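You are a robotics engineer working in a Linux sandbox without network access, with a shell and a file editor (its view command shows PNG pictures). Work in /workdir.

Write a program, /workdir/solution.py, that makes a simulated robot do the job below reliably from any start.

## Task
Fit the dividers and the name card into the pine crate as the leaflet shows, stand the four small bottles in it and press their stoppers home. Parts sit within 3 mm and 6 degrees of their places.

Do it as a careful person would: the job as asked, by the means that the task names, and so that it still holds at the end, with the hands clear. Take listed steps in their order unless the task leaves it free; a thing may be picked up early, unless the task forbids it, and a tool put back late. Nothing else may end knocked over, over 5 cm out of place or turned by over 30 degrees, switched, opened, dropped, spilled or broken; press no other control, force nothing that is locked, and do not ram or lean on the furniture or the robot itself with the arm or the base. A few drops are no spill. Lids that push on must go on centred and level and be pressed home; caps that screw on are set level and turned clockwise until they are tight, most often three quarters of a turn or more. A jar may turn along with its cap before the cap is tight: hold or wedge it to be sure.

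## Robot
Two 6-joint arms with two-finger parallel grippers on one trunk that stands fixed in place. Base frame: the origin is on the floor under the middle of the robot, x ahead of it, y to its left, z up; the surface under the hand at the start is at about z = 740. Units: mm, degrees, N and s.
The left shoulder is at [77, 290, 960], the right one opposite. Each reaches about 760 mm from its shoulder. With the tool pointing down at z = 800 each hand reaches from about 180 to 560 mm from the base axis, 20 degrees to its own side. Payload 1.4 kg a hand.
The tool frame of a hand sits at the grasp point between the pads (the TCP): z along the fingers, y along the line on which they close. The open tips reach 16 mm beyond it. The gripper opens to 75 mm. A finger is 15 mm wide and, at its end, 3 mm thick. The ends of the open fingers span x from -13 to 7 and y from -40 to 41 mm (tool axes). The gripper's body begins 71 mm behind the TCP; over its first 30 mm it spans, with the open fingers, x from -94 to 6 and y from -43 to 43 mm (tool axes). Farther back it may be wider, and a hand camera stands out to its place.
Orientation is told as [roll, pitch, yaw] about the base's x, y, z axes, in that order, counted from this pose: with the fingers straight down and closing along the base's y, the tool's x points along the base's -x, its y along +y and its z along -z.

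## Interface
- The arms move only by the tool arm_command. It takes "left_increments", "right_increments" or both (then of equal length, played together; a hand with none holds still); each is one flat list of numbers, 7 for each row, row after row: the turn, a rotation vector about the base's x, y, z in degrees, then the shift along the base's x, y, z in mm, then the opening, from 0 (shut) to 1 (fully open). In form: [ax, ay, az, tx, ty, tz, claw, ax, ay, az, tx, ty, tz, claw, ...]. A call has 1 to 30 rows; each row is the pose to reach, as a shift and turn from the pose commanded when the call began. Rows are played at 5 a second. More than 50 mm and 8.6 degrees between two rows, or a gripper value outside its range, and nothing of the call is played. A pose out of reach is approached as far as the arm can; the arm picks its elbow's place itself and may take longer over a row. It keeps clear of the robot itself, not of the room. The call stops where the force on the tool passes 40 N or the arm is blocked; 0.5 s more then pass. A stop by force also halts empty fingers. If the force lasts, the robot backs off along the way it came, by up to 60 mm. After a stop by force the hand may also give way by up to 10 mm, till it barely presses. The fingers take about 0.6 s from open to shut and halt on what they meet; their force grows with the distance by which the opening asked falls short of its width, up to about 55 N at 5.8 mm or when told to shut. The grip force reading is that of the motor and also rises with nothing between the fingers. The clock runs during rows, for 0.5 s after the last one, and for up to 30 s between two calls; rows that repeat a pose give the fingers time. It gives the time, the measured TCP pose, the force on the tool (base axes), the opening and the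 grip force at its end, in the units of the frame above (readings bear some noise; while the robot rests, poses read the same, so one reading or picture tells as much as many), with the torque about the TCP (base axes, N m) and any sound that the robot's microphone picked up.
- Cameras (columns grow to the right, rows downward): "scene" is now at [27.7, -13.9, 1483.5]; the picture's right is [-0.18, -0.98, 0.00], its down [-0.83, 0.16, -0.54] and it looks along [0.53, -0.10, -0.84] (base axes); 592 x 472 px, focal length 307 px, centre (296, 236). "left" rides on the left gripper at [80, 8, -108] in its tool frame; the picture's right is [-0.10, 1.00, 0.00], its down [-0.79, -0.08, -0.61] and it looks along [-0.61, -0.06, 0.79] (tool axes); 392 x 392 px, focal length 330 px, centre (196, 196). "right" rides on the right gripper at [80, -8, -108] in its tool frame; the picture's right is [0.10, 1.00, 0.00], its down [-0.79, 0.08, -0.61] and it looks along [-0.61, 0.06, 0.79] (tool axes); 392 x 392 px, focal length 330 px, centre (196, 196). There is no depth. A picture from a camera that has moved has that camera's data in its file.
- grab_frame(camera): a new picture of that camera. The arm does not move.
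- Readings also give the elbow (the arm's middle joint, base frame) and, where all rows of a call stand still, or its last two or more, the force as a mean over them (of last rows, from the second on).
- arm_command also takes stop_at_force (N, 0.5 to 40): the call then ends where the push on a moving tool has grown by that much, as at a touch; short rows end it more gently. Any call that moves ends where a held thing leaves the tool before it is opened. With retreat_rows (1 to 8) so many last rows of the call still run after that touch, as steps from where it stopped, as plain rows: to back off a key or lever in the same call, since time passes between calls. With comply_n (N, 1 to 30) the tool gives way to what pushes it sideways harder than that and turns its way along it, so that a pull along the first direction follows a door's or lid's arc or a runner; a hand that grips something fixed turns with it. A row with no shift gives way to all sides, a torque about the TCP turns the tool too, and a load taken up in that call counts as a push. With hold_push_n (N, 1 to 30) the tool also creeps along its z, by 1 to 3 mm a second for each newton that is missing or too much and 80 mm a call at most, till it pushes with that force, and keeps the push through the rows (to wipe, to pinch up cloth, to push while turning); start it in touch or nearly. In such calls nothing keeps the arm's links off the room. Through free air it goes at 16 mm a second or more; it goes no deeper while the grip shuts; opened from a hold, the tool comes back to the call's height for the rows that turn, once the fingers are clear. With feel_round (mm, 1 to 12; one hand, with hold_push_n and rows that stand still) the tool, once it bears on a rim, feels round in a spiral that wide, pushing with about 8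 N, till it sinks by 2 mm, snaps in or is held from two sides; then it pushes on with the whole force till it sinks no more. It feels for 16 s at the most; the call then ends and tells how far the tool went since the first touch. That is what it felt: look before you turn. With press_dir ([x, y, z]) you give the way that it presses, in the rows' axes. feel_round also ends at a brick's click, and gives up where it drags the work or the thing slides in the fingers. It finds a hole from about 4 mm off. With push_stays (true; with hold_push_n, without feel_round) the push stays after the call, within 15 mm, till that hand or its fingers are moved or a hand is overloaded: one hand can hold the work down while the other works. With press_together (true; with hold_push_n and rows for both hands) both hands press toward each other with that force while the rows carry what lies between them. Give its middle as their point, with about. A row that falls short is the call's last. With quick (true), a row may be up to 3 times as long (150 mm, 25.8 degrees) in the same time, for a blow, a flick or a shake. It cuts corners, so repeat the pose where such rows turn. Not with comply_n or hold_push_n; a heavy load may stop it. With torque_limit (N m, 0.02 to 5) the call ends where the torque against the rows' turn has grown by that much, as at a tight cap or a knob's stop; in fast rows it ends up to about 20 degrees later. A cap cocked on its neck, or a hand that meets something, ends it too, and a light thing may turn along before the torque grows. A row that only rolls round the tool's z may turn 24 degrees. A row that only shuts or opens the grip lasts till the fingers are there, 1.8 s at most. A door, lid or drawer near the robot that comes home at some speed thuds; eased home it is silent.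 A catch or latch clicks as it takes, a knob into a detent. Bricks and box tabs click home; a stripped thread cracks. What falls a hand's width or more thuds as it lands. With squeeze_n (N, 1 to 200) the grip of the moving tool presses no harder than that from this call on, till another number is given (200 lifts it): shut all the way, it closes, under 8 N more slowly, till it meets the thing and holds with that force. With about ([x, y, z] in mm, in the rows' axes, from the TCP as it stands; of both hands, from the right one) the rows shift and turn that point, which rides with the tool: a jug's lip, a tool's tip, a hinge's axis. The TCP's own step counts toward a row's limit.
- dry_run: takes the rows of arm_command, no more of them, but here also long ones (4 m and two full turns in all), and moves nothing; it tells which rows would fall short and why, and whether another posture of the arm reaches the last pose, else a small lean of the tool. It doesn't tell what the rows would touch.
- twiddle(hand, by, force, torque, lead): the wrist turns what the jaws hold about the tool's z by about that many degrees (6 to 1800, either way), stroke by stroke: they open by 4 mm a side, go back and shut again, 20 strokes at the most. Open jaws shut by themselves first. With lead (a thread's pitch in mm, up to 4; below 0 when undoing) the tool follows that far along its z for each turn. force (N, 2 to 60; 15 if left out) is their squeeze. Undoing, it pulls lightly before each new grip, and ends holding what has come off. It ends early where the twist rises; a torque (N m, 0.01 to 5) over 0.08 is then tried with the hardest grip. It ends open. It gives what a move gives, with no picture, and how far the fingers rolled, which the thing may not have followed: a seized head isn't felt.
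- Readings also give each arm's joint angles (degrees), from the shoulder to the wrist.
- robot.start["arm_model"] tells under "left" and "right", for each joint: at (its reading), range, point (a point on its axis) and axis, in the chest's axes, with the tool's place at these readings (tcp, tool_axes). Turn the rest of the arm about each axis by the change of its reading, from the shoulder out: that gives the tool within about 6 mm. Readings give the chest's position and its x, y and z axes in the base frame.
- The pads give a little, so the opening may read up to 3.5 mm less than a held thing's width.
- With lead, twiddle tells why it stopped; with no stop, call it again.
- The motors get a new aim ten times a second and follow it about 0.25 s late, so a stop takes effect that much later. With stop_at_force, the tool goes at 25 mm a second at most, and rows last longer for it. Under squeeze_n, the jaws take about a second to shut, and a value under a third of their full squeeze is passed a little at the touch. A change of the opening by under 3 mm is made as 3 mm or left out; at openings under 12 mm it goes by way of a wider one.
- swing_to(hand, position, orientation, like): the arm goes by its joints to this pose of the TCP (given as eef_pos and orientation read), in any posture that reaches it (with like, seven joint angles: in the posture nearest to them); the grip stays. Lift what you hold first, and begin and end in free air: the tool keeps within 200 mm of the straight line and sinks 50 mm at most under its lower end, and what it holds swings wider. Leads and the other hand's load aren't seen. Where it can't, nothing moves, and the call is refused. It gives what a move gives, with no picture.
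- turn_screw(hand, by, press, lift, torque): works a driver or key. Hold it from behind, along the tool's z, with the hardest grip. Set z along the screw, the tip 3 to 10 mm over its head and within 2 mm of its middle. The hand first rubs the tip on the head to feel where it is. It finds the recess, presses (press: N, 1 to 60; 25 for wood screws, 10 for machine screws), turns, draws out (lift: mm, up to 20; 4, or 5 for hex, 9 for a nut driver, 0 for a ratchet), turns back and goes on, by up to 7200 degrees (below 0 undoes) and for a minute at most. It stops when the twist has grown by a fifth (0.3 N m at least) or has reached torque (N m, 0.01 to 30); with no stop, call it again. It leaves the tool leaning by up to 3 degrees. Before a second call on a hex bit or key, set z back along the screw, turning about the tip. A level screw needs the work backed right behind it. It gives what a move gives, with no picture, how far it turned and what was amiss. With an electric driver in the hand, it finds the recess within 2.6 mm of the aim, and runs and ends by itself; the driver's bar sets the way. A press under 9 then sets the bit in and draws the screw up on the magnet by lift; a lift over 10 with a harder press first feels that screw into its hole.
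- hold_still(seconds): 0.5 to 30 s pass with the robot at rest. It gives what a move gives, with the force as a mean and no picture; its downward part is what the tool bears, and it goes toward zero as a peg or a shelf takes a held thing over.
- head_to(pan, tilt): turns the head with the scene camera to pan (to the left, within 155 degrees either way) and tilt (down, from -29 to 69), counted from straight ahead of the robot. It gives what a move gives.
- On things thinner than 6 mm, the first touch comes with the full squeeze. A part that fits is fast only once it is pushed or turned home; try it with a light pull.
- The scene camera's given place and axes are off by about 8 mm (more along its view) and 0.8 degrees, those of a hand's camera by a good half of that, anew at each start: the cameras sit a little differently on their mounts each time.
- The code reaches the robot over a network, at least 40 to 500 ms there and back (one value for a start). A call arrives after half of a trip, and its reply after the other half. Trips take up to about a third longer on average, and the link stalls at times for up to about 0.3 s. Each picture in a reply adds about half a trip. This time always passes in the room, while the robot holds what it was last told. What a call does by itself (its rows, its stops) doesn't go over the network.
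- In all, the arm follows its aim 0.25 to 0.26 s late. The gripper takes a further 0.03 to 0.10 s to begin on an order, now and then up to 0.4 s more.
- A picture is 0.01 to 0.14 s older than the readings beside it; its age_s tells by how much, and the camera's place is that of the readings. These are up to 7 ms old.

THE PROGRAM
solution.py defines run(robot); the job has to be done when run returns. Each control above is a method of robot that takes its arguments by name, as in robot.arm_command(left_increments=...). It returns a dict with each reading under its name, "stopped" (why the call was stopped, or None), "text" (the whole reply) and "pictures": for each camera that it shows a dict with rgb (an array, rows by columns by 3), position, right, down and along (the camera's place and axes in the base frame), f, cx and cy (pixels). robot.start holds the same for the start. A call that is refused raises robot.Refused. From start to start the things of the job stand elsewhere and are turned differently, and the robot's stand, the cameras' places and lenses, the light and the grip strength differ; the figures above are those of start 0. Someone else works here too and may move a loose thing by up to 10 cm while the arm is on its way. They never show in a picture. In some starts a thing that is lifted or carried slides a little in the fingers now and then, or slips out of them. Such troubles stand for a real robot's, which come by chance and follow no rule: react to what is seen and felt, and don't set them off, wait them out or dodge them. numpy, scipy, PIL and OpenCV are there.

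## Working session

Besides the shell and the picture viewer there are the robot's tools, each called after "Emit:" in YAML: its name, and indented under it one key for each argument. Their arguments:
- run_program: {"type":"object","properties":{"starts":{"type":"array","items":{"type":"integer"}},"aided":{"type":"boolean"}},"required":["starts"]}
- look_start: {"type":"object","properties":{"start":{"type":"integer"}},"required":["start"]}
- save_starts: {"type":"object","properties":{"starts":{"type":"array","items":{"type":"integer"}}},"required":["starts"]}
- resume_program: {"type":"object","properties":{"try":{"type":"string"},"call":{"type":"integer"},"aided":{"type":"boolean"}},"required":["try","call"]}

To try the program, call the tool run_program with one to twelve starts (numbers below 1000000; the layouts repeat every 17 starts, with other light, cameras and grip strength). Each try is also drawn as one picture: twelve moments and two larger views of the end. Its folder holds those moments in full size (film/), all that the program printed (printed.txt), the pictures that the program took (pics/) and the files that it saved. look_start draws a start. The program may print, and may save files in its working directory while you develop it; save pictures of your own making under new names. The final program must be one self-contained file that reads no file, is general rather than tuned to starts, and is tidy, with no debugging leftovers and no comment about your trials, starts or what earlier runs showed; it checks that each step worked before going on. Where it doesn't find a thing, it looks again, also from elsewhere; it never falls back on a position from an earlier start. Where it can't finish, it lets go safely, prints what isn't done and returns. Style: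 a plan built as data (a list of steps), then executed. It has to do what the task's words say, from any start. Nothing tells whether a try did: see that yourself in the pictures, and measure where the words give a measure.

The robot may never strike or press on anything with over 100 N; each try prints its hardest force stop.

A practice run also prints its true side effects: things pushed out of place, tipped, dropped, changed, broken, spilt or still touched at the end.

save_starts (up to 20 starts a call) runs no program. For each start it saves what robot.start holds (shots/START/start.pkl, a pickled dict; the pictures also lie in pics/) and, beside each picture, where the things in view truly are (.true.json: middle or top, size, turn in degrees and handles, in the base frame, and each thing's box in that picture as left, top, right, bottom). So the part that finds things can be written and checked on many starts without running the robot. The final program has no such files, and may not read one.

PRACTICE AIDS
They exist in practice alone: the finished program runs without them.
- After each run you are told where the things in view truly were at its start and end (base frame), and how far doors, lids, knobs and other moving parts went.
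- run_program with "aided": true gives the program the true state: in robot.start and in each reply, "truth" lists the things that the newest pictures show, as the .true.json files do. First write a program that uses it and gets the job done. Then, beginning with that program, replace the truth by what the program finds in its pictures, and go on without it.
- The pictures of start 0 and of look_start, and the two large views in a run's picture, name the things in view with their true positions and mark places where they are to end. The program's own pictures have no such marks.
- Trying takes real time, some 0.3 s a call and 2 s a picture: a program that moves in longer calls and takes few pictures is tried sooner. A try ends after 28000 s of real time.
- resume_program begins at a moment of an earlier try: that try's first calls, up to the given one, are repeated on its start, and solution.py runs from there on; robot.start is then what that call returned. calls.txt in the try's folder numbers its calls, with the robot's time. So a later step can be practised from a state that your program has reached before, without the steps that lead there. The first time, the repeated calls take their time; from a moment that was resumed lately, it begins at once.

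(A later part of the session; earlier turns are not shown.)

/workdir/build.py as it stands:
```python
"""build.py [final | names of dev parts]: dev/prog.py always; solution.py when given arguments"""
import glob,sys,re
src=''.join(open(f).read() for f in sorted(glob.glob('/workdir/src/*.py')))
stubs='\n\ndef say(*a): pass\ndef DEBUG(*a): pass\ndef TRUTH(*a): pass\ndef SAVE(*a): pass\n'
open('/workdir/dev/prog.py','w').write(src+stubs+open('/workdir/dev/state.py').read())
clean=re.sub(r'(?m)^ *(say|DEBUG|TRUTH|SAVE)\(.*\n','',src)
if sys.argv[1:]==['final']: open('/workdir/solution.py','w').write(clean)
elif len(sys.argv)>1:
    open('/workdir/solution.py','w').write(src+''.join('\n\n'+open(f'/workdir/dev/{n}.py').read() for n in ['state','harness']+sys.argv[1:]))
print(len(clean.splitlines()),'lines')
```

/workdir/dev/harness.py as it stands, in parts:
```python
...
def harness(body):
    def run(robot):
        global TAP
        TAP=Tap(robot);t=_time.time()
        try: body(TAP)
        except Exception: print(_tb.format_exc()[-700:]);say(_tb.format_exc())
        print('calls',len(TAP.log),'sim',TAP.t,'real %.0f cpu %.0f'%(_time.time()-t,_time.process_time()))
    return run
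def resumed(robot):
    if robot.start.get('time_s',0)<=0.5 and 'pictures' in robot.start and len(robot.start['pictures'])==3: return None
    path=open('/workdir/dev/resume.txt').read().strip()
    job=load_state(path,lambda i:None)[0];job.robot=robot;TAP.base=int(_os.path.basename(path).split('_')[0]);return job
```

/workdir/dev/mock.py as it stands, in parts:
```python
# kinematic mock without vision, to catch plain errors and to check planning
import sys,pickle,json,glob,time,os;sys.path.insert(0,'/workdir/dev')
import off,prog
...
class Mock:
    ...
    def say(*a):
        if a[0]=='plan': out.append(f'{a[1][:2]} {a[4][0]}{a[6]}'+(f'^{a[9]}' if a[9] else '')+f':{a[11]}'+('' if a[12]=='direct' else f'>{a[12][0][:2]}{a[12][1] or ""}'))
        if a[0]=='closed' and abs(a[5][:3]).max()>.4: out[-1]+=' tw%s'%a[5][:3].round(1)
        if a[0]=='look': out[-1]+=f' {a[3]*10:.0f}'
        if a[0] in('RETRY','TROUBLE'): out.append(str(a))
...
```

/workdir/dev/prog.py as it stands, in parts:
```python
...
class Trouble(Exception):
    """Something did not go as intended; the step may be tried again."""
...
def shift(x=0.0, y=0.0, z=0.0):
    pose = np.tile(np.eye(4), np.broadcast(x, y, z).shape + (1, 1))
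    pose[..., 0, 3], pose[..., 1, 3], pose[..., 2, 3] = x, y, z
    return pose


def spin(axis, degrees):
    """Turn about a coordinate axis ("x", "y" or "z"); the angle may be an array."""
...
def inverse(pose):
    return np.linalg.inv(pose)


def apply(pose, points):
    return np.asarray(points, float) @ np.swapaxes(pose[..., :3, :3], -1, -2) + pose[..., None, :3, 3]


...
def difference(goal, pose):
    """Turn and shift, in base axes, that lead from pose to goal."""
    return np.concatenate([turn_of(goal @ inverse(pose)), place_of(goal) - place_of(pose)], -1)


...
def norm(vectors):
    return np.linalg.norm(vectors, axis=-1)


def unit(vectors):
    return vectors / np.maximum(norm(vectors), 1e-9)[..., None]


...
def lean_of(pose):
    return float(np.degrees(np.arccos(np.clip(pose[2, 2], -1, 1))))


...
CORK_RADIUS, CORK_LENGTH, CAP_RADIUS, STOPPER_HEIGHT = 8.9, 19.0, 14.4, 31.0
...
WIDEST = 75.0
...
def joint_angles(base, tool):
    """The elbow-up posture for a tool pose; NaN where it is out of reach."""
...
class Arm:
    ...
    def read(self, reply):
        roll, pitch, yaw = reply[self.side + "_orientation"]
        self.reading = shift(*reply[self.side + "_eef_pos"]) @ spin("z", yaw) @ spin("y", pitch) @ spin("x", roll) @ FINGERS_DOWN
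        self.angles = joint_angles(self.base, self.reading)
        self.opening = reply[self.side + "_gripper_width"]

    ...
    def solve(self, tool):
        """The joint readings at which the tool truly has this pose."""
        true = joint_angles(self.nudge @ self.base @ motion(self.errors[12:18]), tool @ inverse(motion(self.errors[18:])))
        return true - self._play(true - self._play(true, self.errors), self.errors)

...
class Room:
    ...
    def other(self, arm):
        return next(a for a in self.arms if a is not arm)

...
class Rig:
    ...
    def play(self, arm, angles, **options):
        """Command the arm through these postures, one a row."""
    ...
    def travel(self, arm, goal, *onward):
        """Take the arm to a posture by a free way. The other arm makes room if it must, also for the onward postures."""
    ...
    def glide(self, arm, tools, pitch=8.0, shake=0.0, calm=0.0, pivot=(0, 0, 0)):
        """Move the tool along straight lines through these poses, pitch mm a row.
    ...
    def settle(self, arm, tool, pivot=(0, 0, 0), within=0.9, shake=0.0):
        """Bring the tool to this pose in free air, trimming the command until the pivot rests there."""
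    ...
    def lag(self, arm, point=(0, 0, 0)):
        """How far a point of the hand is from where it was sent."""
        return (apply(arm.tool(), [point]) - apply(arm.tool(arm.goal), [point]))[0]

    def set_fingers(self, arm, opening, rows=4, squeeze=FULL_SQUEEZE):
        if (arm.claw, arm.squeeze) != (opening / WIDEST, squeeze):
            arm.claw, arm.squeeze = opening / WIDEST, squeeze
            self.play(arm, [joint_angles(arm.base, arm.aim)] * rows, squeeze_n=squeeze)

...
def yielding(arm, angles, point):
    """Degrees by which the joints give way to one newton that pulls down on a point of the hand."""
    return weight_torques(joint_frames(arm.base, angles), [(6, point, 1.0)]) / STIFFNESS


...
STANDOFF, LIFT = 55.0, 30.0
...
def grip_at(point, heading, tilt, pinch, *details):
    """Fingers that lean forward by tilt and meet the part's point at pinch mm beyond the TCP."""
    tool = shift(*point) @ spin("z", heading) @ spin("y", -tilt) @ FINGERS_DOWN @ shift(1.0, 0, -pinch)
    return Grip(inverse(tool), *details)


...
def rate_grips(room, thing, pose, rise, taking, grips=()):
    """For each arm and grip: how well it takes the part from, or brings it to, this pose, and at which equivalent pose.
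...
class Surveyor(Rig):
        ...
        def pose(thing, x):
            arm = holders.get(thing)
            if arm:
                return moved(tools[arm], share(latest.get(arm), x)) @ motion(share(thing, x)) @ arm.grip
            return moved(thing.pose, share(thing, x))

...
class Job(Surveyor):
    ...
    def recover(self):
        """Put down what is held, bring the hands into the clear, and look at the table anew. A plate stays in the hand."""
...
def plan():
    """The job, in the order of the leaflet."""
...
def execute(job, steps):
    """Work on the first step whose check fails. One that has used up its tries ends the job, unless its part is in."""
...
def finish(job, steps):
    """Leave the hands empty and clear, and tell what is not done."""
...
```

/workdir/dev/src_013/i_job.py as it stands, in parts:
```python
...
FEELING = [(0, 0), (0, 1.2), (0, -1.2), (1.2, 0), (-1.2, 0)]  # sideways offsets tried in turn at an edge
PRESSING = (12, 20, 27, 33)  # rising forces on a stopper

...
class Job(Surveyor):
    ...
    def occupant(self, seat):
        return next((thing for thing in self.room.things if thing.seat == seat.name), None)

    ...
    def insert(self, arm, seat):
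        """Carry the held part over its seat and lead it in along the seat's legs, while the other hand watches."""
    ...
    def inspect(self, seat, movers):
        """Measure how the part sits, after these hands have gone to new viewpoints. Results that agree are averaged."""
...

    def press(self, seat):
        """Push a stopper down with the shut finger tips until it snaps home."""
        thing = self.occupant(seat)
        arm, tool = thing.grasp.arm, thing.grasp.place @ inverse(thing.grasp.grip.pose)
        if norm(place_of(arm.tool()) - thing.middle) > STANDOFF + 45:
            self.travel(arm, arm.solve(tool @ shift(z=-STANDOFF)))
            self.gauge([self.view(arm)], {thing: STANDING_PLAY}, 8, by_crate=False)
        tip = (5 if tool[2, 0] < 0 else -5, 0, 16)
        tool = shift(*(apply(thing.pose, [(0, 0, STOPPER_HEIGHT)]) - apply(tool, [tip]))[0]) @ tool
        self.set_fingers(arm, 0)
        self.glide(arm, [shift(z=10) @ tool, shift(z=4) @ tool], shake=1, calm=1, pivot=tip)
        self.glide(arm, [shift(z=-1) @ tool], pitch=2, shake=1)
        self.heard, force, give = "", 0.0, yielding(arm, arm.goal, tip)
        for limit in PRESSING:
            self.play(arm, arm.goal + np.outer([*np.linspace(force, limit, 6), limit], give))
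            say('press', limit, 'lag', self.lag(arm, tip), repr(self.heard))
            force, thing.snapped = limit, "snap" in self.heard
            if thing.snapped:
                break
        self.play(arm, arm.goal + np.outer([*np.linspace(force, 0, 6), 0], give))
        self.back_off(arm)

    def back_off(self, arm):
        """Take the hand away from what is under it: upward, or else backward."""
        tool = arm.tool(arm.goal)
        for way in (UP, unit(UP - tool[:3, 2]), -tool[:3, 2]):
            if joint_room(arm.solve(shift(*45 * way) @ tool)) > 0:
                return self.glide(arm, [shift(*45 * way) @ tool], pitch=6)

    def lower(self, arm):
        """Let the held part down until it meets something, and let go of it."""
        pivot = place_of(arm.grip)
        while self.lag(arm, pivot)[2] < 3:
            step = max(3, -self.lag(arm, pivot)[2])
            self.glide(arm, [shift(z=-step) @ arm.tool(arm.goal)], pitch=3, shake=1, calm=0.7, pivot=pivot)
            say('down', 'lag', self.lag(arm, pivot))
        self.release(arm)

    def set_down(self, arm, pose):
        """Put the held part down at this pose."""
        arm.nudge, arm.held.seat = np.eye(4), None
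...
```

View /workdir/v/press.png

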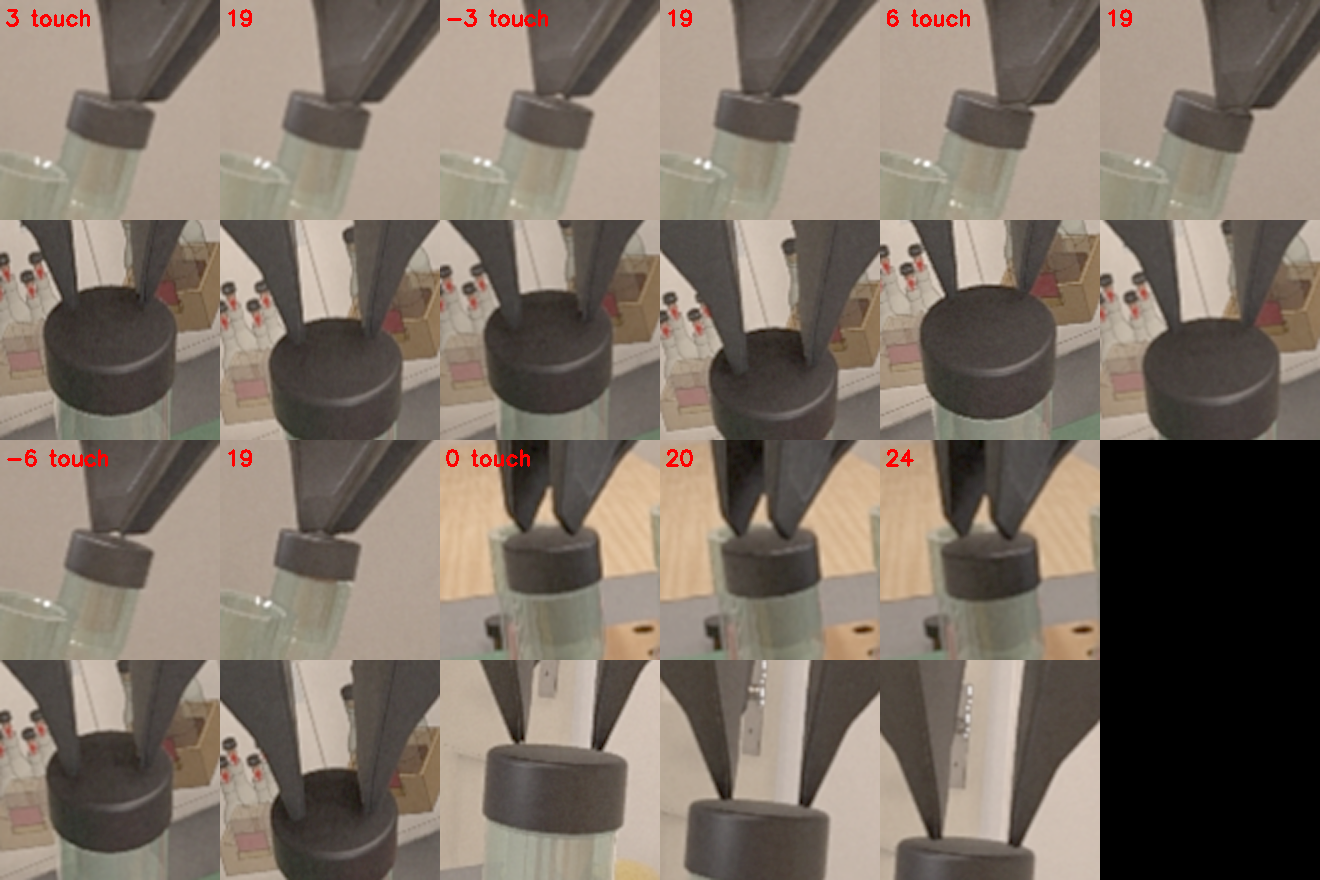

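```bash
cd /workdir && cat dev/ed.py && cat > /tmp/e1.py <<'EOF'
import sys;sys.path.insert(0,'/workdir/dev')
from ed import *
f='/workdir/src/i_job.py'
s=open(f).read()
a=s.index('    def press(self, seat):');b=s.index('    def back_off(self, arm):')
new='''    def press(self, seat):
        """Push a stopper down until it snaps home. The finger tips stay apart, so that it cannot tip from under them."""
        thing = self.occupant(seat)
        arm, tool = thing.grasp.arm, thing.grasp.place @ inverse(thing.grasp.grip.pose)
        if norm(difference(arm.tool(), tool @ shift(z=-STANDOFF))) > 25:
            arm, tool = self.come_over(seat)
        spot = apply(thing.pose, [(0, 0, STOPPER_HEIGHT)])[0] + 1.5 * unit(tool[:3, 2] * (1, 1, 0))
        tool = shift(*(spot - apply(tool, [TIP])[0])) @ tool
        self.set_fingers(arm, TIP_GAP, rows=6)
        self.glide(arm, [shift(z=10) @ tool], shake=1)
        self.settle(arm, shift(z=4) @ tool, TIP, within=1.3)
        self.glide(arm, [shift(z=-1) @ tool], pitch=2, shake=1, calm=0.7, pivot=TIP)
        touch, give = joint_angles(arm.base, arm.aim), yielding(arm, arm.goal, TIP)
        self.heard, force = "", 0.0
        for limit in PRESSING:
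            try:
                self.play(arm, touch + np.outer([*np.linspace(force, limit, 6), limit], give))
            finally:
                force, thing.snapped = limit, "snap" in self.heard
            say('press', limit, 'lag', self.lag(arm, TIP), repr(self.heard))
            if thing.snapped:
                break
        self.play(arm, touch + np.outer([*np.linspace(force, 0, 6), 0], give))
        self.back_off(arm)
        if not thing.snapped:
            raise Trouble("the stopper did not snap home")

    def come_over(self, seat):
        """Bring the hand that can bear most steeply on a stopper near it, and measure the stopper. Gives arm and tool pose."""
        thing = self.occupant(seat)
        stances = [grip_at((0, 0, STOPPER_HEIGHT), 0, tilt, TIP[2], 0, TIP_GAP, tilt / 3, True) for tilt in range(20, 61, 5)]
        scores, poses = rate_grips(self.room, thing, thing.pose, LIFT, False, stances)
        i, k = np.unravel_index(np.argmax(scores), scores.shape)
        if not np.isfinite(scores[i, k]):
            raise Trouble(f"the {seat.name} is out of reach")
        arm, tool = self.arms[i], poses[i, k] @ inverse(stances[k].pose)
        say('plan', 'stopper', 'press', arm.side, 'tilt', round(lean_of(tool @ spin('x', 180))))
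        arm.nudge = np.eye(4)
        self.set_fingers(arm, WIDEST)
        self.travel(arm, *arm.solve(np.array([tool @ shift(z=-STANDOFF), tool])))
        thing.doubt, arm.claim = 1, [arm.solve(tool)]
        self.inspect(seat, [self.room.other(arm)])
        arm.claim = []
        if thing.doubt:
            raise Trouble(f"the {seat.name} could not be made out")
        return arm, tool

'''
s=s[:a]+new+s[b:]
s=s.replace('PRESSING = (12, 20, 27, 33)  # rising forces on a stopper','PRESSING = (12, 19, 24, 28, 33)  # rising forces on a stopper\nTIP, TIP_GAP = (5, 0, 16), 13.0  # the edge of the fingers that presses, and how far apart they are then')
open(f,'w').write(s)
EOF
python3 /tmp/e1.py && sed -n 1,200p dev/mock.py | grep -n -i press
```

```text
def sub(f,a,b):
    p=f'/workdir/src/{f}.py';s=open(p).read();assert s.count(a)==1,(f,s.count(a),a);open(p,'w').write(s.replace(a,b))
def span(f,a,b,new):
    p=f'/workdir/src/{f}.py';s=open(p).read();assert s.count(a)==1,(f,s.count(a),a);i=s.index(a);j=s.index(b,i+1) if b else len(s);open(p,'w').write(s[:i]+new+s[j:])
20:        return dict(s.state,heard='snap' if getattr(s,'pressing',0) else None)
31:def take(s,t,g,l): s.robot.width=g.grip.width;s.robot.pressing=0;_take(s,t,g,l)
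33:_press=Job.press
34:def press(s,seat): s.robot.pressing=1;s.occupant(seat).pose=s.place(seat);_press(s,seat)
35:Job.press=press
```

```bash
cd /workdir && cat > dev/x_press2.py <<'EOF'
def body(robot):
    job=resumed(robot);steps=plan()
    job.recover()
    execute(job,steps);finish(job,steps)
run=harness(body)
EOF
python3 build.py x_press2
```

```text
2095 lines
```

Emit:
resume_program:
  try: "013_start105"
  call: 724
  aided: true

```text
start 105: the program ran to its end; ended at 2087 s after 149 calls; force stops 0; side effects: none; picture: runs/019_start105/film.png
truly, at the start (base frame, mm): long divider middle [415.0, 370.0, 786.0], turned -90.0 degrees; short divider middle [505.0, 370.0, 786.0], turned -90.0 degrees; name card middle [335.0, 370.0, 775.0], turned -90.0 degrees; small rhubarb wine bottle middle [342.0, -130.0, 844.0], turned -165.0 degrees; small rhubarb wine bottle middle [509.0, -178.0, 844.0], turned -161.0 degrees; small rhubarb wine bottle middle [305.0, -255.0, 844.0], turned -112.0 degrees; small rhubarb wine bottle middle [519.0, 2.0, 844.0], turned 131.0 degrees; cork stopper middle [319.0, 95.0, 764.0], turned -6.0 degrees; cork stopper middle [466.0, -278.0, 755.0], turned 41.0 degrees; cork stopper middle [373.0, 7.0, 764.0], turned -83.0 degrees; cork stopper middle [294.0, 44.0, 764.0], turned 109.0 degrees; pine bottle crate middle [430.0, 140.0, 784.0], turned -90.0 degrees; green work board middle [435.0, 140.0, 752.0], turned -90.0 degrees
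truly, at the end (base frame, mm): long divider middle [436.0, 139.0, 794.0], turned 90.0 degrees; short divider middle [436.0, 140.0, 794.0], turned 180.0 degrees; name card middle [365.0, 140.0, 820.0], turned -90.0 degrees; small rhubarb wine bottle middle [467.0, 106.0, 852.0], turned -154.0 degrees; small rhubarb wine bottle middle [404.0, 176.0, 852.0], turned -103.0 degrees; small rhubarb wine bottle middle [404.0, 105.0, 852.0], turned -11.0 degrees; small rhubarb wine bottle middle [465.0, 174.0, 852.0], turned 140.0 degrees; cork stopper middle [466.0, 174.0, 945.0], turned -36.0 degrees; cork stopper middle [404.0, 105.0, 945.0], turned 94.0 degrees; cork stopper middle [404.0, 176.0, 945.0], turned -104.0 degrees; cork stopper middle [467.0, 106.0, 945.0], turned 139.0 degrees
The crate is complete.
calls 150 sim 2087.0 real 433 cpu 20
```

```bash
cd /workdir && grep -E 'press|plan|TROUBLE|STOPPED|HEARD' runs/019_start105/say.txt | cut -c1-170
```

```text
[728 1716s] ===== press home the stopper of the back left bottle
[728 1716s] plan stopper press left tilt 20
[738 1746s] press 12 lag [-1.76 -0.33 -1.8 ] ''
[739 1748s] press 19 lag [-3.76  1.27 -3.77] ''
[740 1750s] HEARD snap
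[740 1750s] press 24 lag [-8.    1.96 -7.24] 'snap'
[742 1755s] plan stopper [297.  44. 764.] 0 left tilt 25 [-4.  0. 32.] lean 0 score 33 direct
[773 1833s] ===== press home the stopper of the back right bottle
[778 1847s] press 12 lag [-3.21  1.03 -2.44] ''
[779 1849s] HEARD snap
[779 1849s] press 19 lag [-6.87  2.19 -5.31] 'snap'
[781 1854s] plan stopper [377.   9. 764.] 0 left tilt 25 [-4.  0. 32.] lean 0 score 32 direct
[812 1930s] ===== press home the stopper of the front left bottle
[817 1943s] press 12 lag [-2.99  0.59 -0.73] ''
[818 1946s] HEARD snap
[818 1946s] press 19 lag [-4.66  0.73 -3.47] 'snap'
[820 1950s] plan stopper [ 474. -274.  755.] 0 right tilt 35 [-5.  0. 31.] lean 0 score 28 direct
[856 2035s] ===== press home the stopper of the front right bottle
[863 2055s] HEARD snap
[863 2055s] press 12 lag [-1.05 -0.79 -1.65] 'snap'
```

```bash
cd /workdir && cp -r src dev/src_019 && python3 build.py final && python3 -m py_compile solution.py && (python3 -m pyflakes solution.py 2>&1 | head -20); grep -nE 'say\(|DEBUG|TRUTH|SAVE|truth|pickle|open\(' solution.py; awk 'length>140' solution.py | wc -l; cat runs/01[123]_*/say.txt | grep -E 'TROUBLE|RETRY' | sed 's/^\[[^]]*\] //' | cut -c1-90 | sort | uniq -c | sort -rn
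```

```text
2095 lines
python3.13: No module named pyflakes
5
     31 TROUBLE found no part that could be brought there
     24 RETRY the short divider could not be made out
     22 TROUBLE the stopper is not where it was seen
      9 TROUBLE the bottle is not where it was seen
      8 TROUBLE the short divider could not be made out
      8 RETRY the short divider caught on an edge
      5 TROUBLE the fingers missed the stopper
      4 TROUBLE the left arm was stopped: stopped in row 7 (left hand): the arm was blocked (hand 
      3 TROUBLE the right arm was stopped: stopped in row 7 (right hand): the arm was blocked (han
      3 RETRY the stopper caught on an edge
      2 TROUBLE the short divider caught on an edge
      2 TROUBLE the right arm was stopped: stopped in row 8 (right hand): the held thing left the 
      2 RETRY the name card caught on an edge
      1 TROUBLE the right arm was stopped: stopped in row 9 (right hand): the held thing left the 
      1 TROUBLE the right arm was stopped: stopped in row 5 (right hand): the force on the tool pa
      1 TROUBLE the right arm was stopped: stopped in row 20 (right hand): the held thing left the
      1 TROUBLE the right arm was stopped: stopped in row 16 (right hand): the held thing left the
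      1 TROUBLE the right arm was stopped: stopped in row 13 (right hand): the held thing left the
      1 TROUBLE the right arm was stopped: stopped in row 11 (right hand): the held thing left the
      1 TROUBLE the right arm was stopped: stopped in row 10 (right hand): the held thing left the
      1 TROUBLE the left arm was stopped: stopped in row 9 (left hand): the held thing left the to
      1 TROUBLE the left arm was stopped: stopped in row 4 (left hand): the held thing left the to
      1 TROUBLE the fingers missed the bottle
      1 TROUBLE the bottle is not in its seat
      1 TROUBLE no free way for the right arm
      1 RETRY the long divider could not be made out
      1 RETRY the front left bottle caught on an edge
      1 RETRY the bottle could not be made out
```

```bash
cd /workdir && cat src/a_geometry.py && cat src/d_vision.py
```

```text
"""Assemble the bottle crate: two dividers, the name card, four bottles and their stoppers.

The head camera maps the table. The hand cameras are calibrated on their own fingers and on
the crate, and then measure every part before it is gripped, while it is held and after it is
let go. The job is a list of steps (see plan), each with an action and a check.
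Units are mm, degrees and N; poses are 4 x 4 matrices in the robot's base frame.
"""
import contextlib
import functools
import itertools
from collections import Counter, namedtuple

import cv2
import numpy as np
from scipy.ndimage import gaussian_filter1d
from scipy.optimize import least_squares
from scipy.sparse.csgraph import dijkstra
from scipy.spatial.transform import Rotation

TABLE_Z = 740.0
BOARD_Z = 749.0
UP = np.array([0.0, 0.0, 1.0])


class Trouble(Exception):
    """Something did not go as intended; the step may be tried again."""


# ---------------------------------------------------------------------------- geometry

def shift(x=0.0, y=0.0, z=0.0):
    pose = np.tile(np.eye(4), np.broadcast(x, y, z).shape + (1, 1))
    pose[..., 0, 3], pose[..., 1, 3], pose[..., 2, 3] = x, y, z
    return pose


def spin(axis, degrees):
    """Turn about a coordinate axis ("x", "y" or "z"); the angle may be an array."""
    i, j = {"x": (1, 2), "y": (2, 0), "z": (0, 1)}[axis]
    angle = np.radians(degrees)
    pose = np.tile(np.eye(4), np.shape(angle) + (1, 1))
    pose[..., i, i] = pose[..., j, j] = np.cos(angle)
    pose[..., j, i] = np.sin(angle)
    pose[..., i, j] = -np.sin(angle)
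    return pose


def motion(six):
    """Pose from a rotation vector and a shift."""
    pose = np.eye(4)
    pose[:3, :3] = cv2.Rodrigues(np.radians(np.asarray(six[:3], float)))[0]
    pose[:3, 3] = six[3:]
    return pose


def turn_of(pose):
    return Rotation.from_matrix(pose[..., :3, :3]).as_rotvec(degrees=True)


def inverse(pose):
    return np.linalg.inv(pose)


def apply(pose, points):
    return np.asarray(points, float) @ np.swapaxes(pose[..., :3, :3], -1, -2) + pose[..., None, :3, 3]


def place_of(pose):
    return pose[..., :3, 3]


def difference(goal, pose):
    """Turn and shift, in base axes, that lead from pose to goal."""
    return np.concatenate([turn_of(goal @ inverse(pose)), place_of(goal) - place_of(pose)], -1)


def moved(pose, six):
    """The pose turned about its own origin and shifted, in base axes."""
    result = motion(six)
    result[:3, :3] = result[:3, :3] @ pose[:3, :3]
    result[:3, 3] += pose[:3, 3]
    return result


def about(point, six):
    """The motion that turns about a point and shifts, in base axes."""
    return moved(shift(*point), six) @ shift(*-point)


def between(start, end, count):
    """Poses along the straight line from start (left out) to end."""
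    step = difference(end, start)
    return np.array([moved(start, step * (k + 1) / count) for k in range(count)])


def norm(vectors):
    return np.linalg.norm(vectors, axis=-1)


def unit(vectors):
    return vectors / np.maximum(norm(vectors), 1e-9)[..., None]


def dot(a, b):
    return (a * b).sum(-1)


def lean_of(pose):
    return float(np.degrees(np.arccos(np.clip(pose[2, 2], -1, 1))))


def heading_of(pose):
    """The direction in which the pose's z axis leans."""
    return float(np.degrees(np.arctan2(pose[1, 2], pose[0, 2])))


Solid = namedtuple("Solid", "pose half round")


def box(x0, x1, y0, y1, z0, z1):
    low, high = np.array([x0, y0, z0], float), np.array([x1, y1, z1], float)
    return Solid(shift(*(low + high) / 2), abs(high - low) / 2, False)


def cylinder(radius, z0, z1):
    return Solid(shift(z=(z0 + z1) / 2), np.array([radius, radius, (z1 - z0) / 2]), True)


class Solids:
    """Boxes and cylinders, for distances and for lines of sight."""

    def __init__(self, solids):
        self.inward = inverse(np.array([s.pose for s in solids]).reshape(-1, 4, 4))
        self.half = np.array([s.half for s in solids]).reshape(-1, 1, 3)
        self.round = np.array([s.round for s in solids], bool)

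    def distance(self, points):
        """Distance of each point from the nearest solid, below zero inside it."""
        local = apply(self.inward, points.reshape(-1, 3))
        beyond = abs(local) - self.half
        beyond[self.round, :, 0] = norm(local[self.round, :, :2]) - self.half[self.round, :, 0]
        beyond[self.round, :, 1] = -1e3
        distance = norm(np.maximum(beyond, 0)) + np.minimum(beyond.max(-1), 0)
        return distance.min(0, initial=1e3).reshape(points.shape[:-1])

    def hide(self, eye, points):
        """Which points lie behind a solid, seen from the eye."""
        half = self.half - 0.6
        start = apply(self.inward, eye[None])
        ray = apply(self.inward, points) - start + 1e-7
        ends = np.array([(-half - start) / ray, (half - start) / ray])
        enter, leave = ends.min(0), ends.max(0)
        a, b = dot(ray[..., :2], ray[..., :2]), dot(ray[..., :2], start[..., :2])
        root = b * b - a * (dot(start[..., :2], start[..., :2]) - half[..., 0] ** 2)
        reach = np.sign(root) * np.sqrt(abs(root))
        enter[self.round, :, 0] = ((-b - reach) / a)[self.round]
        leave[self.round, :, 0] = ((-b + reach) / a)[self.round]
        enter, leave = enter.max(-1), leave.min(-1)
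        return ((enter < leave) & (enter < 1) & (leave > 0)).any(0)


# ------------------------------------------------------------------------------ vision

def camera_pose(picture):
    pose = shift(*picture["position"])
    pose[:3, :3] = Rotation.from_matrix(np.c_[picture["right"], picture["down"], picture["along"]]).as_matrix()
    return pose


class View:
    """A picture, its camera's pose, and what of the robot stands in its way."""

    def __init__(self, picture, pose, balls=None, arm=None):
        self.picture, self.rgb = picture, picture["rgb"].astype(np.float32) + 12
        red, green, blue = np.moveaxis(np.log(cv2.GaussianBlur(self.rgb, (0, 0), 0.6)), -1, 0)
        self.tints = np.dstack([red - green, blue - green, (red + green + blue) / 3])
        self.focal, self.centre = picture["f"], np.array([picture["cx"], picture["cy"]])
        self.pose, self.arm = pose, arm
        self.balls = balls or (np.zeros((0, 3)), np.zeros(0))
        self.free = np.pad(np.ones(np.subtract(self.rgb.shape[:2], 8), np.uint8), 4)
        if arm:
            self.angles, self.opening = arm.angles, arm.opening

    def grain(self):
        """For each pixel the direction across its edge, as a vector of twice the angle that is long on clear edges."""
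        down, right = np.gradient(np.log(cv2.GaussianBlur(self.rgb, (0, 0), 0.9)), axis=(0, 1))
        strength = dot(right, right) + dot(down, down) + 0.025 ** 2
        return np.dstack([dot(right, right) - dot(down, down), 2 * dot(right, down)]) / strength[..., None]

    def mask_fingers(self):
        to_camera = inverse(self.arm.mount)
        self.free[4:-4, 4:-4] = 1
        for corners in Fingers(self.opening).sides:
            outline = self.pixels(apply(to_camera, np.r_[corners, [corners[-1] * (1, 1.2, 1.3)]])).astype(np.int32)
            cv2.fillPoly(self.free, [outline], 0)
            cv2.polylines(self.free, [outline], True, 0, 7)
        self.free[int(self.pixels(apply(to_camera, [(7, 0, -56)]))[0, 1]):] = 0

    def pixels(self, points):
        """Picture coordinates of points given in the camera's frame."""
        return points[..., :2] / np.maximum(points[..., 2:], 1.0) * self.focal + self.centre

    def project(self, points):
        return self.pixels(apply(inverse(self.pose), points.reshape(-1, 3))).reshape(points.shape[:-1] + (2,))

    def cover(self, solids):
        """The pixels that these solids cover."""
        covered = np.zeros(self.free.shape, np.uint8)
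        for pose, half, is_round in solids:
            ring_points = spin("z", np.arange(0, 360, 30))[:, :2, 0] if is_round else itertools.product((1, -1), repeat=2)
            corners = apply(inverse(self.pose) @ pose, np.array([(*p, z) for p in ring_points for z in (1, -1)]) * half)
            if corners[:, 2].min() > 20:
                cv2.fillConvexPoly(covered, cv2.convexHull(self.pixels(corners).astype(np.int32)), 1)
        return covered > 0

    def lookup(self, image, pixels):
        column, row = (np.clip(np.nan_to_num(pixels[..., k]), 0, image.shape[1 - k] - 1).astype(int) for k in (0, 1))
        return image[row, column]

    def shows(self, points, solids, camera=None):
        """Which of these points are in the picture and not hidden."""
        camera = self.pose if camera is None else camera
        seen = self.lookup(self.free, self.pixels(apply(inverse(camera), points))) > 0
        seen[seen] = in_sight(place_of(camera), points[seen], solids, self.balls)
        return seen

    def edges(self, pixels, normals, tones, reach):
        """Offsets and strengths of the edges that cross each normal within reach."""
        steps = np.arange(-reach - 3, reach + 3.01, 0.5)
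        sideways = np.arange(-2, 3)[:, None] * (normals[:, None, None, ::-1] * (-1, 1))
        grid = (pixels[:, None, None] + steps[:, None, None] * normals[:, None, None] + sideways - 0.5).astype(np.float32)
        colours = cv2.remap(self.rgb, grid.reshape(len(pixels), -1, 2), None, cv2.INTER_LINEAR,
                            borderMode=cv2.BORDER_REPLICATE).reshape(len(pixels), len(steps), 5, 3).mean(2)
        slope = 2 * gaussian_filter1d(colours, 1.6, axis=1, order=1)
        level = gaussian_filter1d(colours, 4.0, axis=1)
        toned = -dot(slope / level, TONES[tones][:, None])
        size = norm(slope) / colours.mean((1, 2))[:, None]
        size = np.where((tones == ANY)[:, None], size, toned if reach > 4 else size * (toned > -0.3 * size))
        before, here, after = size[:, :-2], size[:, 1:-1], size[:, 2:]
        peak = (here > before) & (here >= after) & (here > 0.035) & (abs(steps[1:-1]) <= reach)
        offsets = steps[1:-1] + 0.25 * (before - after) / np.minimum(before - 2 * here + after, -1e-9)
        strengths = np.where(peak, here, 0)
        return offsets, np.where(strengths > 0.35 * strengths.max(1, keepdims=True), strengths, 0)


def in_sight(eye, points, solids, balls):
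    centres, radii = balls
    ray = unit(points - eye)
    along = np.clip(ray @ (centres - eye).T, 0, norm(points - eye)[:, None])
    behind_robot = (norm(eye + along[..., None] * ray[:, None] - centres) < radii).any(1)
    return ~behind_robot & ~solids.hide(eye, points)


Term = namedtuple("Term", "view shape poses screens")  # poses(x) gives the camera's and the shape's pose
Fit = namedtuple("Fit", "x covariance support count")


class Match:
    """The edges of one picture that lie near one shape's outline."""

    def __init__(self, term, x, reach):
        self.term = view, shape, poses, screens = term
        camera, pose = poses(x)
        to_camera = inverse(camera) @ pose
        eye = place_of(inverse(to_camera))
        outline = shape.outline(eye)
        pixels_per_mm = view.focal / np.median(norm(outline.points - eye))
        self.reach = float(np.clip(reach * pixels_per_mm, 2, 45))
        solids = Solids(screens + [Solid(pose @ s.pose, s.half, s.round) for s in shape.opaque])
        keep = view.shows(apply(pose, outline.points + 0.3 * unit(outline.outward)), solids, camera)
        keep &= outline.rim | (pixels_per_mm > 0.5)
        if self.reach > 6 and (outline.tone[keep] != ANY).sum() > 15:
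            keep &= outline.tone != ANY
        self.points, self.tones = outline.points[keep], outline.tone[keep]
        self.pixels, ahead, outside = (view.pixels(apply(to_camera, self.points + 0.2 * unit(step)))
                                       for step in (0 * self.points, outline.along[keep], outline.outward[keep]))
        normals = unit(ahead - self.pixels)[:, ::-1] * (-1, 1)
        self.normals = normals * np.where(dot(normals, outside - self.pixels) < 0, -1, 1)[:, None]
        if keep.any():
            self.offsets, self.strengths = view.edges(self.pixels, self.normals, self.tones, self.reach)
        else:
            self.offsets = self.strengths = np.zeros((0, 1))

    def position(self, x):
        camera, pose = self.term.poses(x)
        return dot(self.term.view.pixels(apply(inverse(camera) @ pose, self.points)) - self.pixels, self.normals)

    def misfit(self, position, scale):
        """Distance to the best edge for each sample, and whether it has one."""
        gaps = self.offsets - position[:, None]
        best = np.argmax(self.strengths / (1 + (gaps / scale) ** 2), 1)[:, None]
        return np.take_along_axis(gaps, best, 1)[:, 0], np.take_along_axis(self.strengths, best, 1)[:, 0] > 0


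def fit(terms, spread, reach, start=None):
    """Find the parameters (zero, give or take spread) that lay the outlines on the pictures' edges.

    The search begins reach mm wide and narrows. Support is, for each term, the share of the
    visible outline that ends on an edge.
    """
    prior = np.diag(1 / np.square(np.asarray(spread, float)))
    x = np.zeros(len(prior)) if start is None else np.array(start, float)
    reaches = [reach * 0.55 ** k for k in range(12) if reach * 0.55 ** k > 1.5] + [1.2, 0.8]
    for reach in reaches:
        matches = [Match(term, x, reach) for term in terms]
        origin, bases = x, [m.position(x) for m in matches]
        slopes = [np.array([m.position(x + step) - base for step in 0.01 * np.eye(len(x))]).T / 0.01
                  for m, base in zip(matches, bases)]
        for share in (0.6, 0.4, 0.28, 0.22, 0.22):
            information, pull, hits = prior.copy(), -prior @ x, []
            for m, base, slope in zip(matches, bases, slopes):
                scale = share * m.reach
                gap, found = m.misfit(base + slope @ (x - origin), scale)
                weight = found / (1 + (gap / scale) ** 2) ** 2 / (3 * scale ** 2)
                information += slope.T @ (slope * weight[:, None])
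                pull += slope.T @ (weight * gap)
                hits.append(found & (abs(gap) < 1.0))
            x = x + np.linalg.solve(information, pull)
    return Fit(x, np.linalg.inv(information), [h.sum() / max(len(h), 1) for h in hits], [int(h.sum()) for h in hits])


def slide(term, spread, reach):
    """Parameters that shift the whole outline, by up to reach pixels, to where it parts two tones best."""
    view, x = term.view, np.zeros(len(spread))
    match = Match(term, x, 30)
    if len(match.points) < 10:
        return x
    steps = np.arange(-reach, reach + 1, 2.5)
    shifts = np.stack(np.meshgrid(steps, steps), -1).reshape(-1, 1, 2)
    logs = np.log(cv2.GaussianBlur(view.rgb, (0, 0), 2))
    inner, outer = (match.pixels + shifts + step * match.normals for step in (-4, 4))
    contrast = dot(view.lookup(logs, inner) - view.lookup(logs, outer), TONES[match.tones]).clip(-0.3, 0.6)
    best = shifts[np.argmax((contrast * view.lookup(view.free, inner) * view.lookup(view.free, outer)).mean(1)), 0]
    slope = np.array([match.position(step) - match.position(x) for step in 0.01 * np.diag(spread)]).T / 0.01
    return np.linalg.solve(slope.T @ slope + 30 * np.eye(len(x)), slope.T @ match.normals @ best) * spread


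def snap(terms, spread, reach):
    """Parameters that shift each outline, by up to reach mm, to where the picture's edges run along it."""
    x = np.zeros(len(spread))
    information, pull = np.eye(len(x)), np.zeros(len(x))
    for term in terms:
        view, match = term.view, Match(term, x, 0)
        if len(match.points) < 10:
            continue
        camera, pose = term.poses(x)
        pixels = min(reach * view.focal / np.median(norm(apply(inverse(camera) @ pose, match.points))), 45)
        steps = np.arange(-int(pixels), int(pixels) + 1.0)
        shifts = np.stack(np.meshgrid(steps, steps), -1).reshape(-1, 2)
        doubled = np.c_[match.normals[:, 0] ** 2 - match.normals[:, 1] ** 2, 2 * match.normals.prod(1)]
        scores = dot(view.lookup(view.grain, match.pixels + shifts[:, None]), doubled).mean(1)
        best = np.argmax(scores * (1 - 0.15 * norm(shifts) / pixels))
        slope = np.array([match.position(step) - match.position(x) for step in 0.01 * np.diag(spread)]).T / 0.01
        information += max(scores[best], 0) ** 2 * slope.T @ slope
        pull += max(scores[best], 0) ** 2 * slope.T @ match.normals @ shifts[best]
    return np.linalg.solve(information, pull) * spread


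def refine(view, shape, pose, spread, reach, screens):
    """The pose of one shape that fits one picture best, with the fit."""
    result = fit([Term(view, shape, lambda x: (view.pose, moved(pose, x)), screens)], spread, reach)
    return moved(pose, result.x), result
```

```bash
cd /workdir && for d in runs/0{0,1}*_*; do [ -f $d/say.txt ] && awk -v d=$d '/=====/{t=$0} /STOPPED.*held thing/{print substr(d,6), substr(t,index(t,"=====")+6)}' $d/say.txt; done; python3 - <<'EOF'
import ast,builtins
src=open('/workdir/solution.py').read();t=ast.parse(src)
for f in ast.walk(t):
    if isinstance(f,ast.FunctionDef):
        st={n.id for n in ast.walk(f) if isinstance(n,ast.Name) and isinstance(n.ctx,ast.Store)}|{a.arg for a in f.args.args}
        ld={n.id for n in ast.walk(f) if isinstance(n,ast.Name) and isinstance(n.ctx,ast.Load)}
        u=st-ld-{'_','self'}
        if u: print(f.name,u)
import re
names=[n.name for n in ast.walk(t) if isinstance(n,(ast.FunctionDef,ast.ClassDef))]+[x.id for n in t.body if isinstance(n,ast.Assign) for x in ast.walk(n) if isinstance(x,ast.Name) and isinstance(x.ctx,ast.Store)]
print([n for n in names if len(re.findall(r'\b'+n+r'\b',src))<2])
EOF
awk 'length>140{print FILENAME": "FNR": "length}' solution.py
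```

```text
010_start52 fit the short divider
010_start53 fit the short divider
010_start53 fit the short divider
010_start53 fit the short divider
010_start59 fit the short divider
010_start61 fit the name card
010_start64 stand the back left bottle in the crate
010_start65 fit the short divider
010_start66 fit the short divider
011_start76 stand the front right bottle in the crate
011_start76 stand the front right bottle in the crate
011_start82 stand the back left bottle in the crate
012_start97 stand the front right bottle in the crate
012_start97 stand the front right bottle in the crate
012_start98 stand the front left bottle in the crate
012_start98 stand the front right bottle in the crate
013_start105 stand the front left bottle in the crate
013_start107 stand the back right bottle in the crate
013_start108 put in the stopper of the front right bottle
take {'play'}
land {'seat'}
[]
solution.py: 870: 142
solution.py: 875: 141
solution.py: 1220: 142
solution.py: 1230: 144
solution.py: 2041: 146
```

```bash
cd /workdir && for r in 52 53 59 61 65 66; do echo "-- $r"; grep -B4 -A1 'STOPPED.*held thing' runs/010_start$r/say.txt | grep -v gauge | cut -c1-150 | head -7; done; diff dev/src_010/i_job.py dev/src_011/i_job.py | head -60
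```

```text
-- 52
[79 195s] lifted 4.2 [ -0.09  -0.46 -27.37]
[80 195s]   truth short divider [ 68. 230.  37.] tilt 4 yaw -90.0 | err [-1.6  4.6  3.9] lean 4.3 yaw -0.0 | crate [530.0, 40.0, 784.0] -90.0 0
[81 195s] survey None [(array([ 419., -203.,  749.]), 0, 0.94), (array([638.,  21., 750.]), 0, 0.94), (array([ 607., -178.,  748.]), 0, 0.91)]
[82 203s] STOPPED stopped in row 24 (left hand): the held thing left the tool; the commanded pose is now the measured one
[82 203s] TROUBLE the left arm was stopped: stopped in row 24 (left hand): the held thing left the tool; the commanded pose is now the measured one
-- 53
[71 171s] lifted 5.0 [  4.12  -0.06 -25.83]
[72 171s]   truth short divider [ 68. 230.  37.] tilt 4 yaw -90.0 | err [2.3 0.4 2.7] lean 8.2 yaw -0.3 | crate [530.0, 140.0, 784.0] -90.0 0
[73 171s] survey None [(array([ 385., -284.,  765.]), 90, 0.66)]
[75 182s] STOPPED stopped in row 11 (left hand): the held thing left the tool; the commanded pose is now the measured one
[75 182s] TROUBLE the left arm was stopped: stopped in row 11 (left hand): the held thing left the tool; the commanded pose is now the measured one
--
[85 207s] lifted 4.2 [ -8.77   0.33 -24.43]
-- 59
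[87 220s]   truth short divider [ 68. 230.  37.] tilt 4 yaw -90.0 | err [-0.2  6.   0.6] lean 5.6 yaw 0.3 | crate [530.0, 140.0, 784.0] -90.0 0
[88 220s] survey None [(array([ 388., -222.,  749.]), 0, 0.96), (array([475., -65., 749.]), 0, 0.93), (array([661., -59., 750.]), 0, 0.87), (array([ 5
[88 220s] updated bottle 109
[89 226s] STOPPED stopped in row 16 (left hand): the held thing left the tool; the commanded pose is now the measured one
[89 226s] TROUBLE the left arm was stopped: stopped in row 16 (left hand): the held thing left the tool; the commanded pose is now the measured one
-- 61
[109 239s] lifted 2.2 [ 0.29 -0.03 -2.22]
[110 239s]   truth name card [-100.  230.   55.] tilt 1 yaw -90.0 | err [-1.   1.5  0. ] lean 0.4 yaw 0.1 | crate [430.0, 90.0, 784.0] -90.0 0
[111 239s] survey None [(array([ 326., -160.,  749.]), 0, 0.93), (array([ 548., -142.,  749.]), 0, 0.87), (array([291.,   6., 749.]), 0, 0.86)]
[113 248s] STOPPED stopped in row 6 (left hand): the held thing left the tool; the commanded pose is now the measured one
[113 248s] TROUBLE the left arm was stopped: stopped in row 6 (left hand): the held thing left the tool; the commanded pose is now the measured one
-- 65
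[69 161s] lifted 4.2 [ -1.22   0.25 -22.76]
[70 161s]   truth short divider [ 68. 229.  39.] tilt 5 yaw -90.0 | err [2.4 5.1 2.1] lean 4.9 yaw 0.2 | crate [530.0, -10.0, 784.0] -90.0 0
[71 161s] survey None [(array([ 394., -331.,  749.]), 0, 0.92), (array([ 419., -456.,  740.]), 0, 0.87)]
[73 171s] STOPPED stopped in row 8 (left hand): the held thing left the tool; the commanded pose is now the measured one
[73 171s] TROUBLE the left arm was stopped: stopped in row 8 (left hand): the held thing left the tool; the commanded pose is now the measured one
-- 66
[66 164s] lifted 4.2 [  0.47   0.72 -27.61]
[67 164s]   truth short divider [ 68. 230.  37.] tilt 4 yaw -90.0 | err [-4.1 -4.3  4.5] lean 3.9 yaw -0.2 | crate [530.0, 140.0, 784.0] -90.0 0
[68 164s] survey None [(array([ 402., -220.,  750.]), 0, 0.98), (array([493.,  36., 749.]), 0, 0.88)]
[70 175s] STOPPED stopped in row 13 (left hand): the held thing left the tool; the commanded pose is now the measured one
[70 175s] TROUBLE the left arm was stopped: stopped in row 13 (left hand): the held thing left the tool; the commanded pose is now the measured one
10,11c10,13
< GRIP_PLAY, SEATED_PLAY, FLOOR_PLAY = (1.5, 3, 1.5, 3, 0.8, 3), (1, 1, 0.7, 2, 2, 2.5), (0.2, 0.2, 0.1, 2.5, 2.5, 0.2)
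< TOLERANCE, LEAN_TOLERANCE = 3.0, 6.0
---
> GRIP_PLAY, SEATED_PLAY = (1.5, 3, 1.5, 3, 0.8, 3), (1, 1, 0.7, 2, 2, 2.5)
> FLOOR_PLAY, HOST_PLAY = (0.2, 0.2, 0.1, 2.5, 2.5, 0.2), (0.2, 0.2, 0.1, 0.5, 0.5, 0.2)
> TOLERANCE, LEAN_TOLERANCE = 2.6, 5.0  # what the job allows, less the error of measuring
> FINE = 1.5  # how near its place a bottle is brought before the job goes on
35a38,41
>     def __init__(self, robot):
>         super().__init__(robot)
>         self.scouted = self.unchanged = False  # the crate's surroundings were searched; nothing was touched since the review
> 
48,49c54,56
<     def stoppered(self, bottle):
<         return any(stopper.seat and norm((stopper.middle - bottle.middle)[:2]) < 20 for stopper in self.all_of(STOPPER))
---
>     def offset(self, seat):
>         """The way from the seat's part to where it should be."""
>         return apply(self.place(seat), [(0, 0, seat.shape.height / 2)])[0] - self.occupant(seat).middle
52c59
<         """Whether the seat's part was seen to sit right. An open bottle, being easy to set anew, is held to a finer measure."""
---
>         """Whether the seat's part was seen to sit right. A bottle is left alone while its stopper is loose."""
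56,57d62
<         place = self.place(seat)
<         off = norm(thing.middle - apply(place, [(0, 0, seat.shape.height / 2)])[0])
59,61c64,67
<             return thing.snapped or off < 2 * TOLERANCE
<         margin = 0.8 if seat.shape is BOTTLE and thing.moves < 4 and not self.stoppered(thing) else 0
<         return off < TOLERANCE - margin and lean_of(inverse(place) @ thing.pose) < LEAN_TOLERANCE
---
>             return thing.snapped or norm(self.offset(seat)) < 2 * TOLERANCE
>         if any(s.seat and not s.snapped and norm((s.middle - thing.middle)[:2]) < 20 for s in self.all_of(STOPPER)):
>             return True
>         return norm(self.offset(seat)) < TOLERANCE and lean_of(inverse(self.place(seat)) @ thing.pose) < LEAN_TOLERANCE
65a72,74
>     def reviewed(self, *_):
>         return self.unchanged
> 
79c88
<         return too_late or len(self.all_of(STOPPER)) == 4 and not self.cramped()
---
>         return too_late or (self.scouted or len(self.all_of(STOPPER)) == 4) and not self.cramped()
82c91
<         """Find the stoppers, and move those aside that stand too near the crate."""
---
>         """Move those stoppers aside that stand too near the crate."""
84c93,94
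<             self.search(STOPPER)
---
>             self.search(STOPPER, within=160)
>         self.scouted = True
87d96
<             say('plan', 'stopper', stopper.middle.round(), 0, grasp.arm.side, 'tilt', round(lean_of(grasp.grip.pose @ spin('x', 180))), 0, 'lean', 0, 'score', round(grasp.score), (place_of(grasp.place).round(), 0))
88a98
>                 say('plan', 'stopper', stopper.middle.round(), 0, grasp.arm.side, 'tilt', round(lean_of(grasp.grip.pose @ spin('x', 180))), 0, 'lean', 0, 'score', round(grasp.score), (place_of(grasp.place).round(), 0))
93c103
<         """Bring a part to the seat, by way of a free spot if need be. One that seems to sit badly gets a second look first."""
---
```

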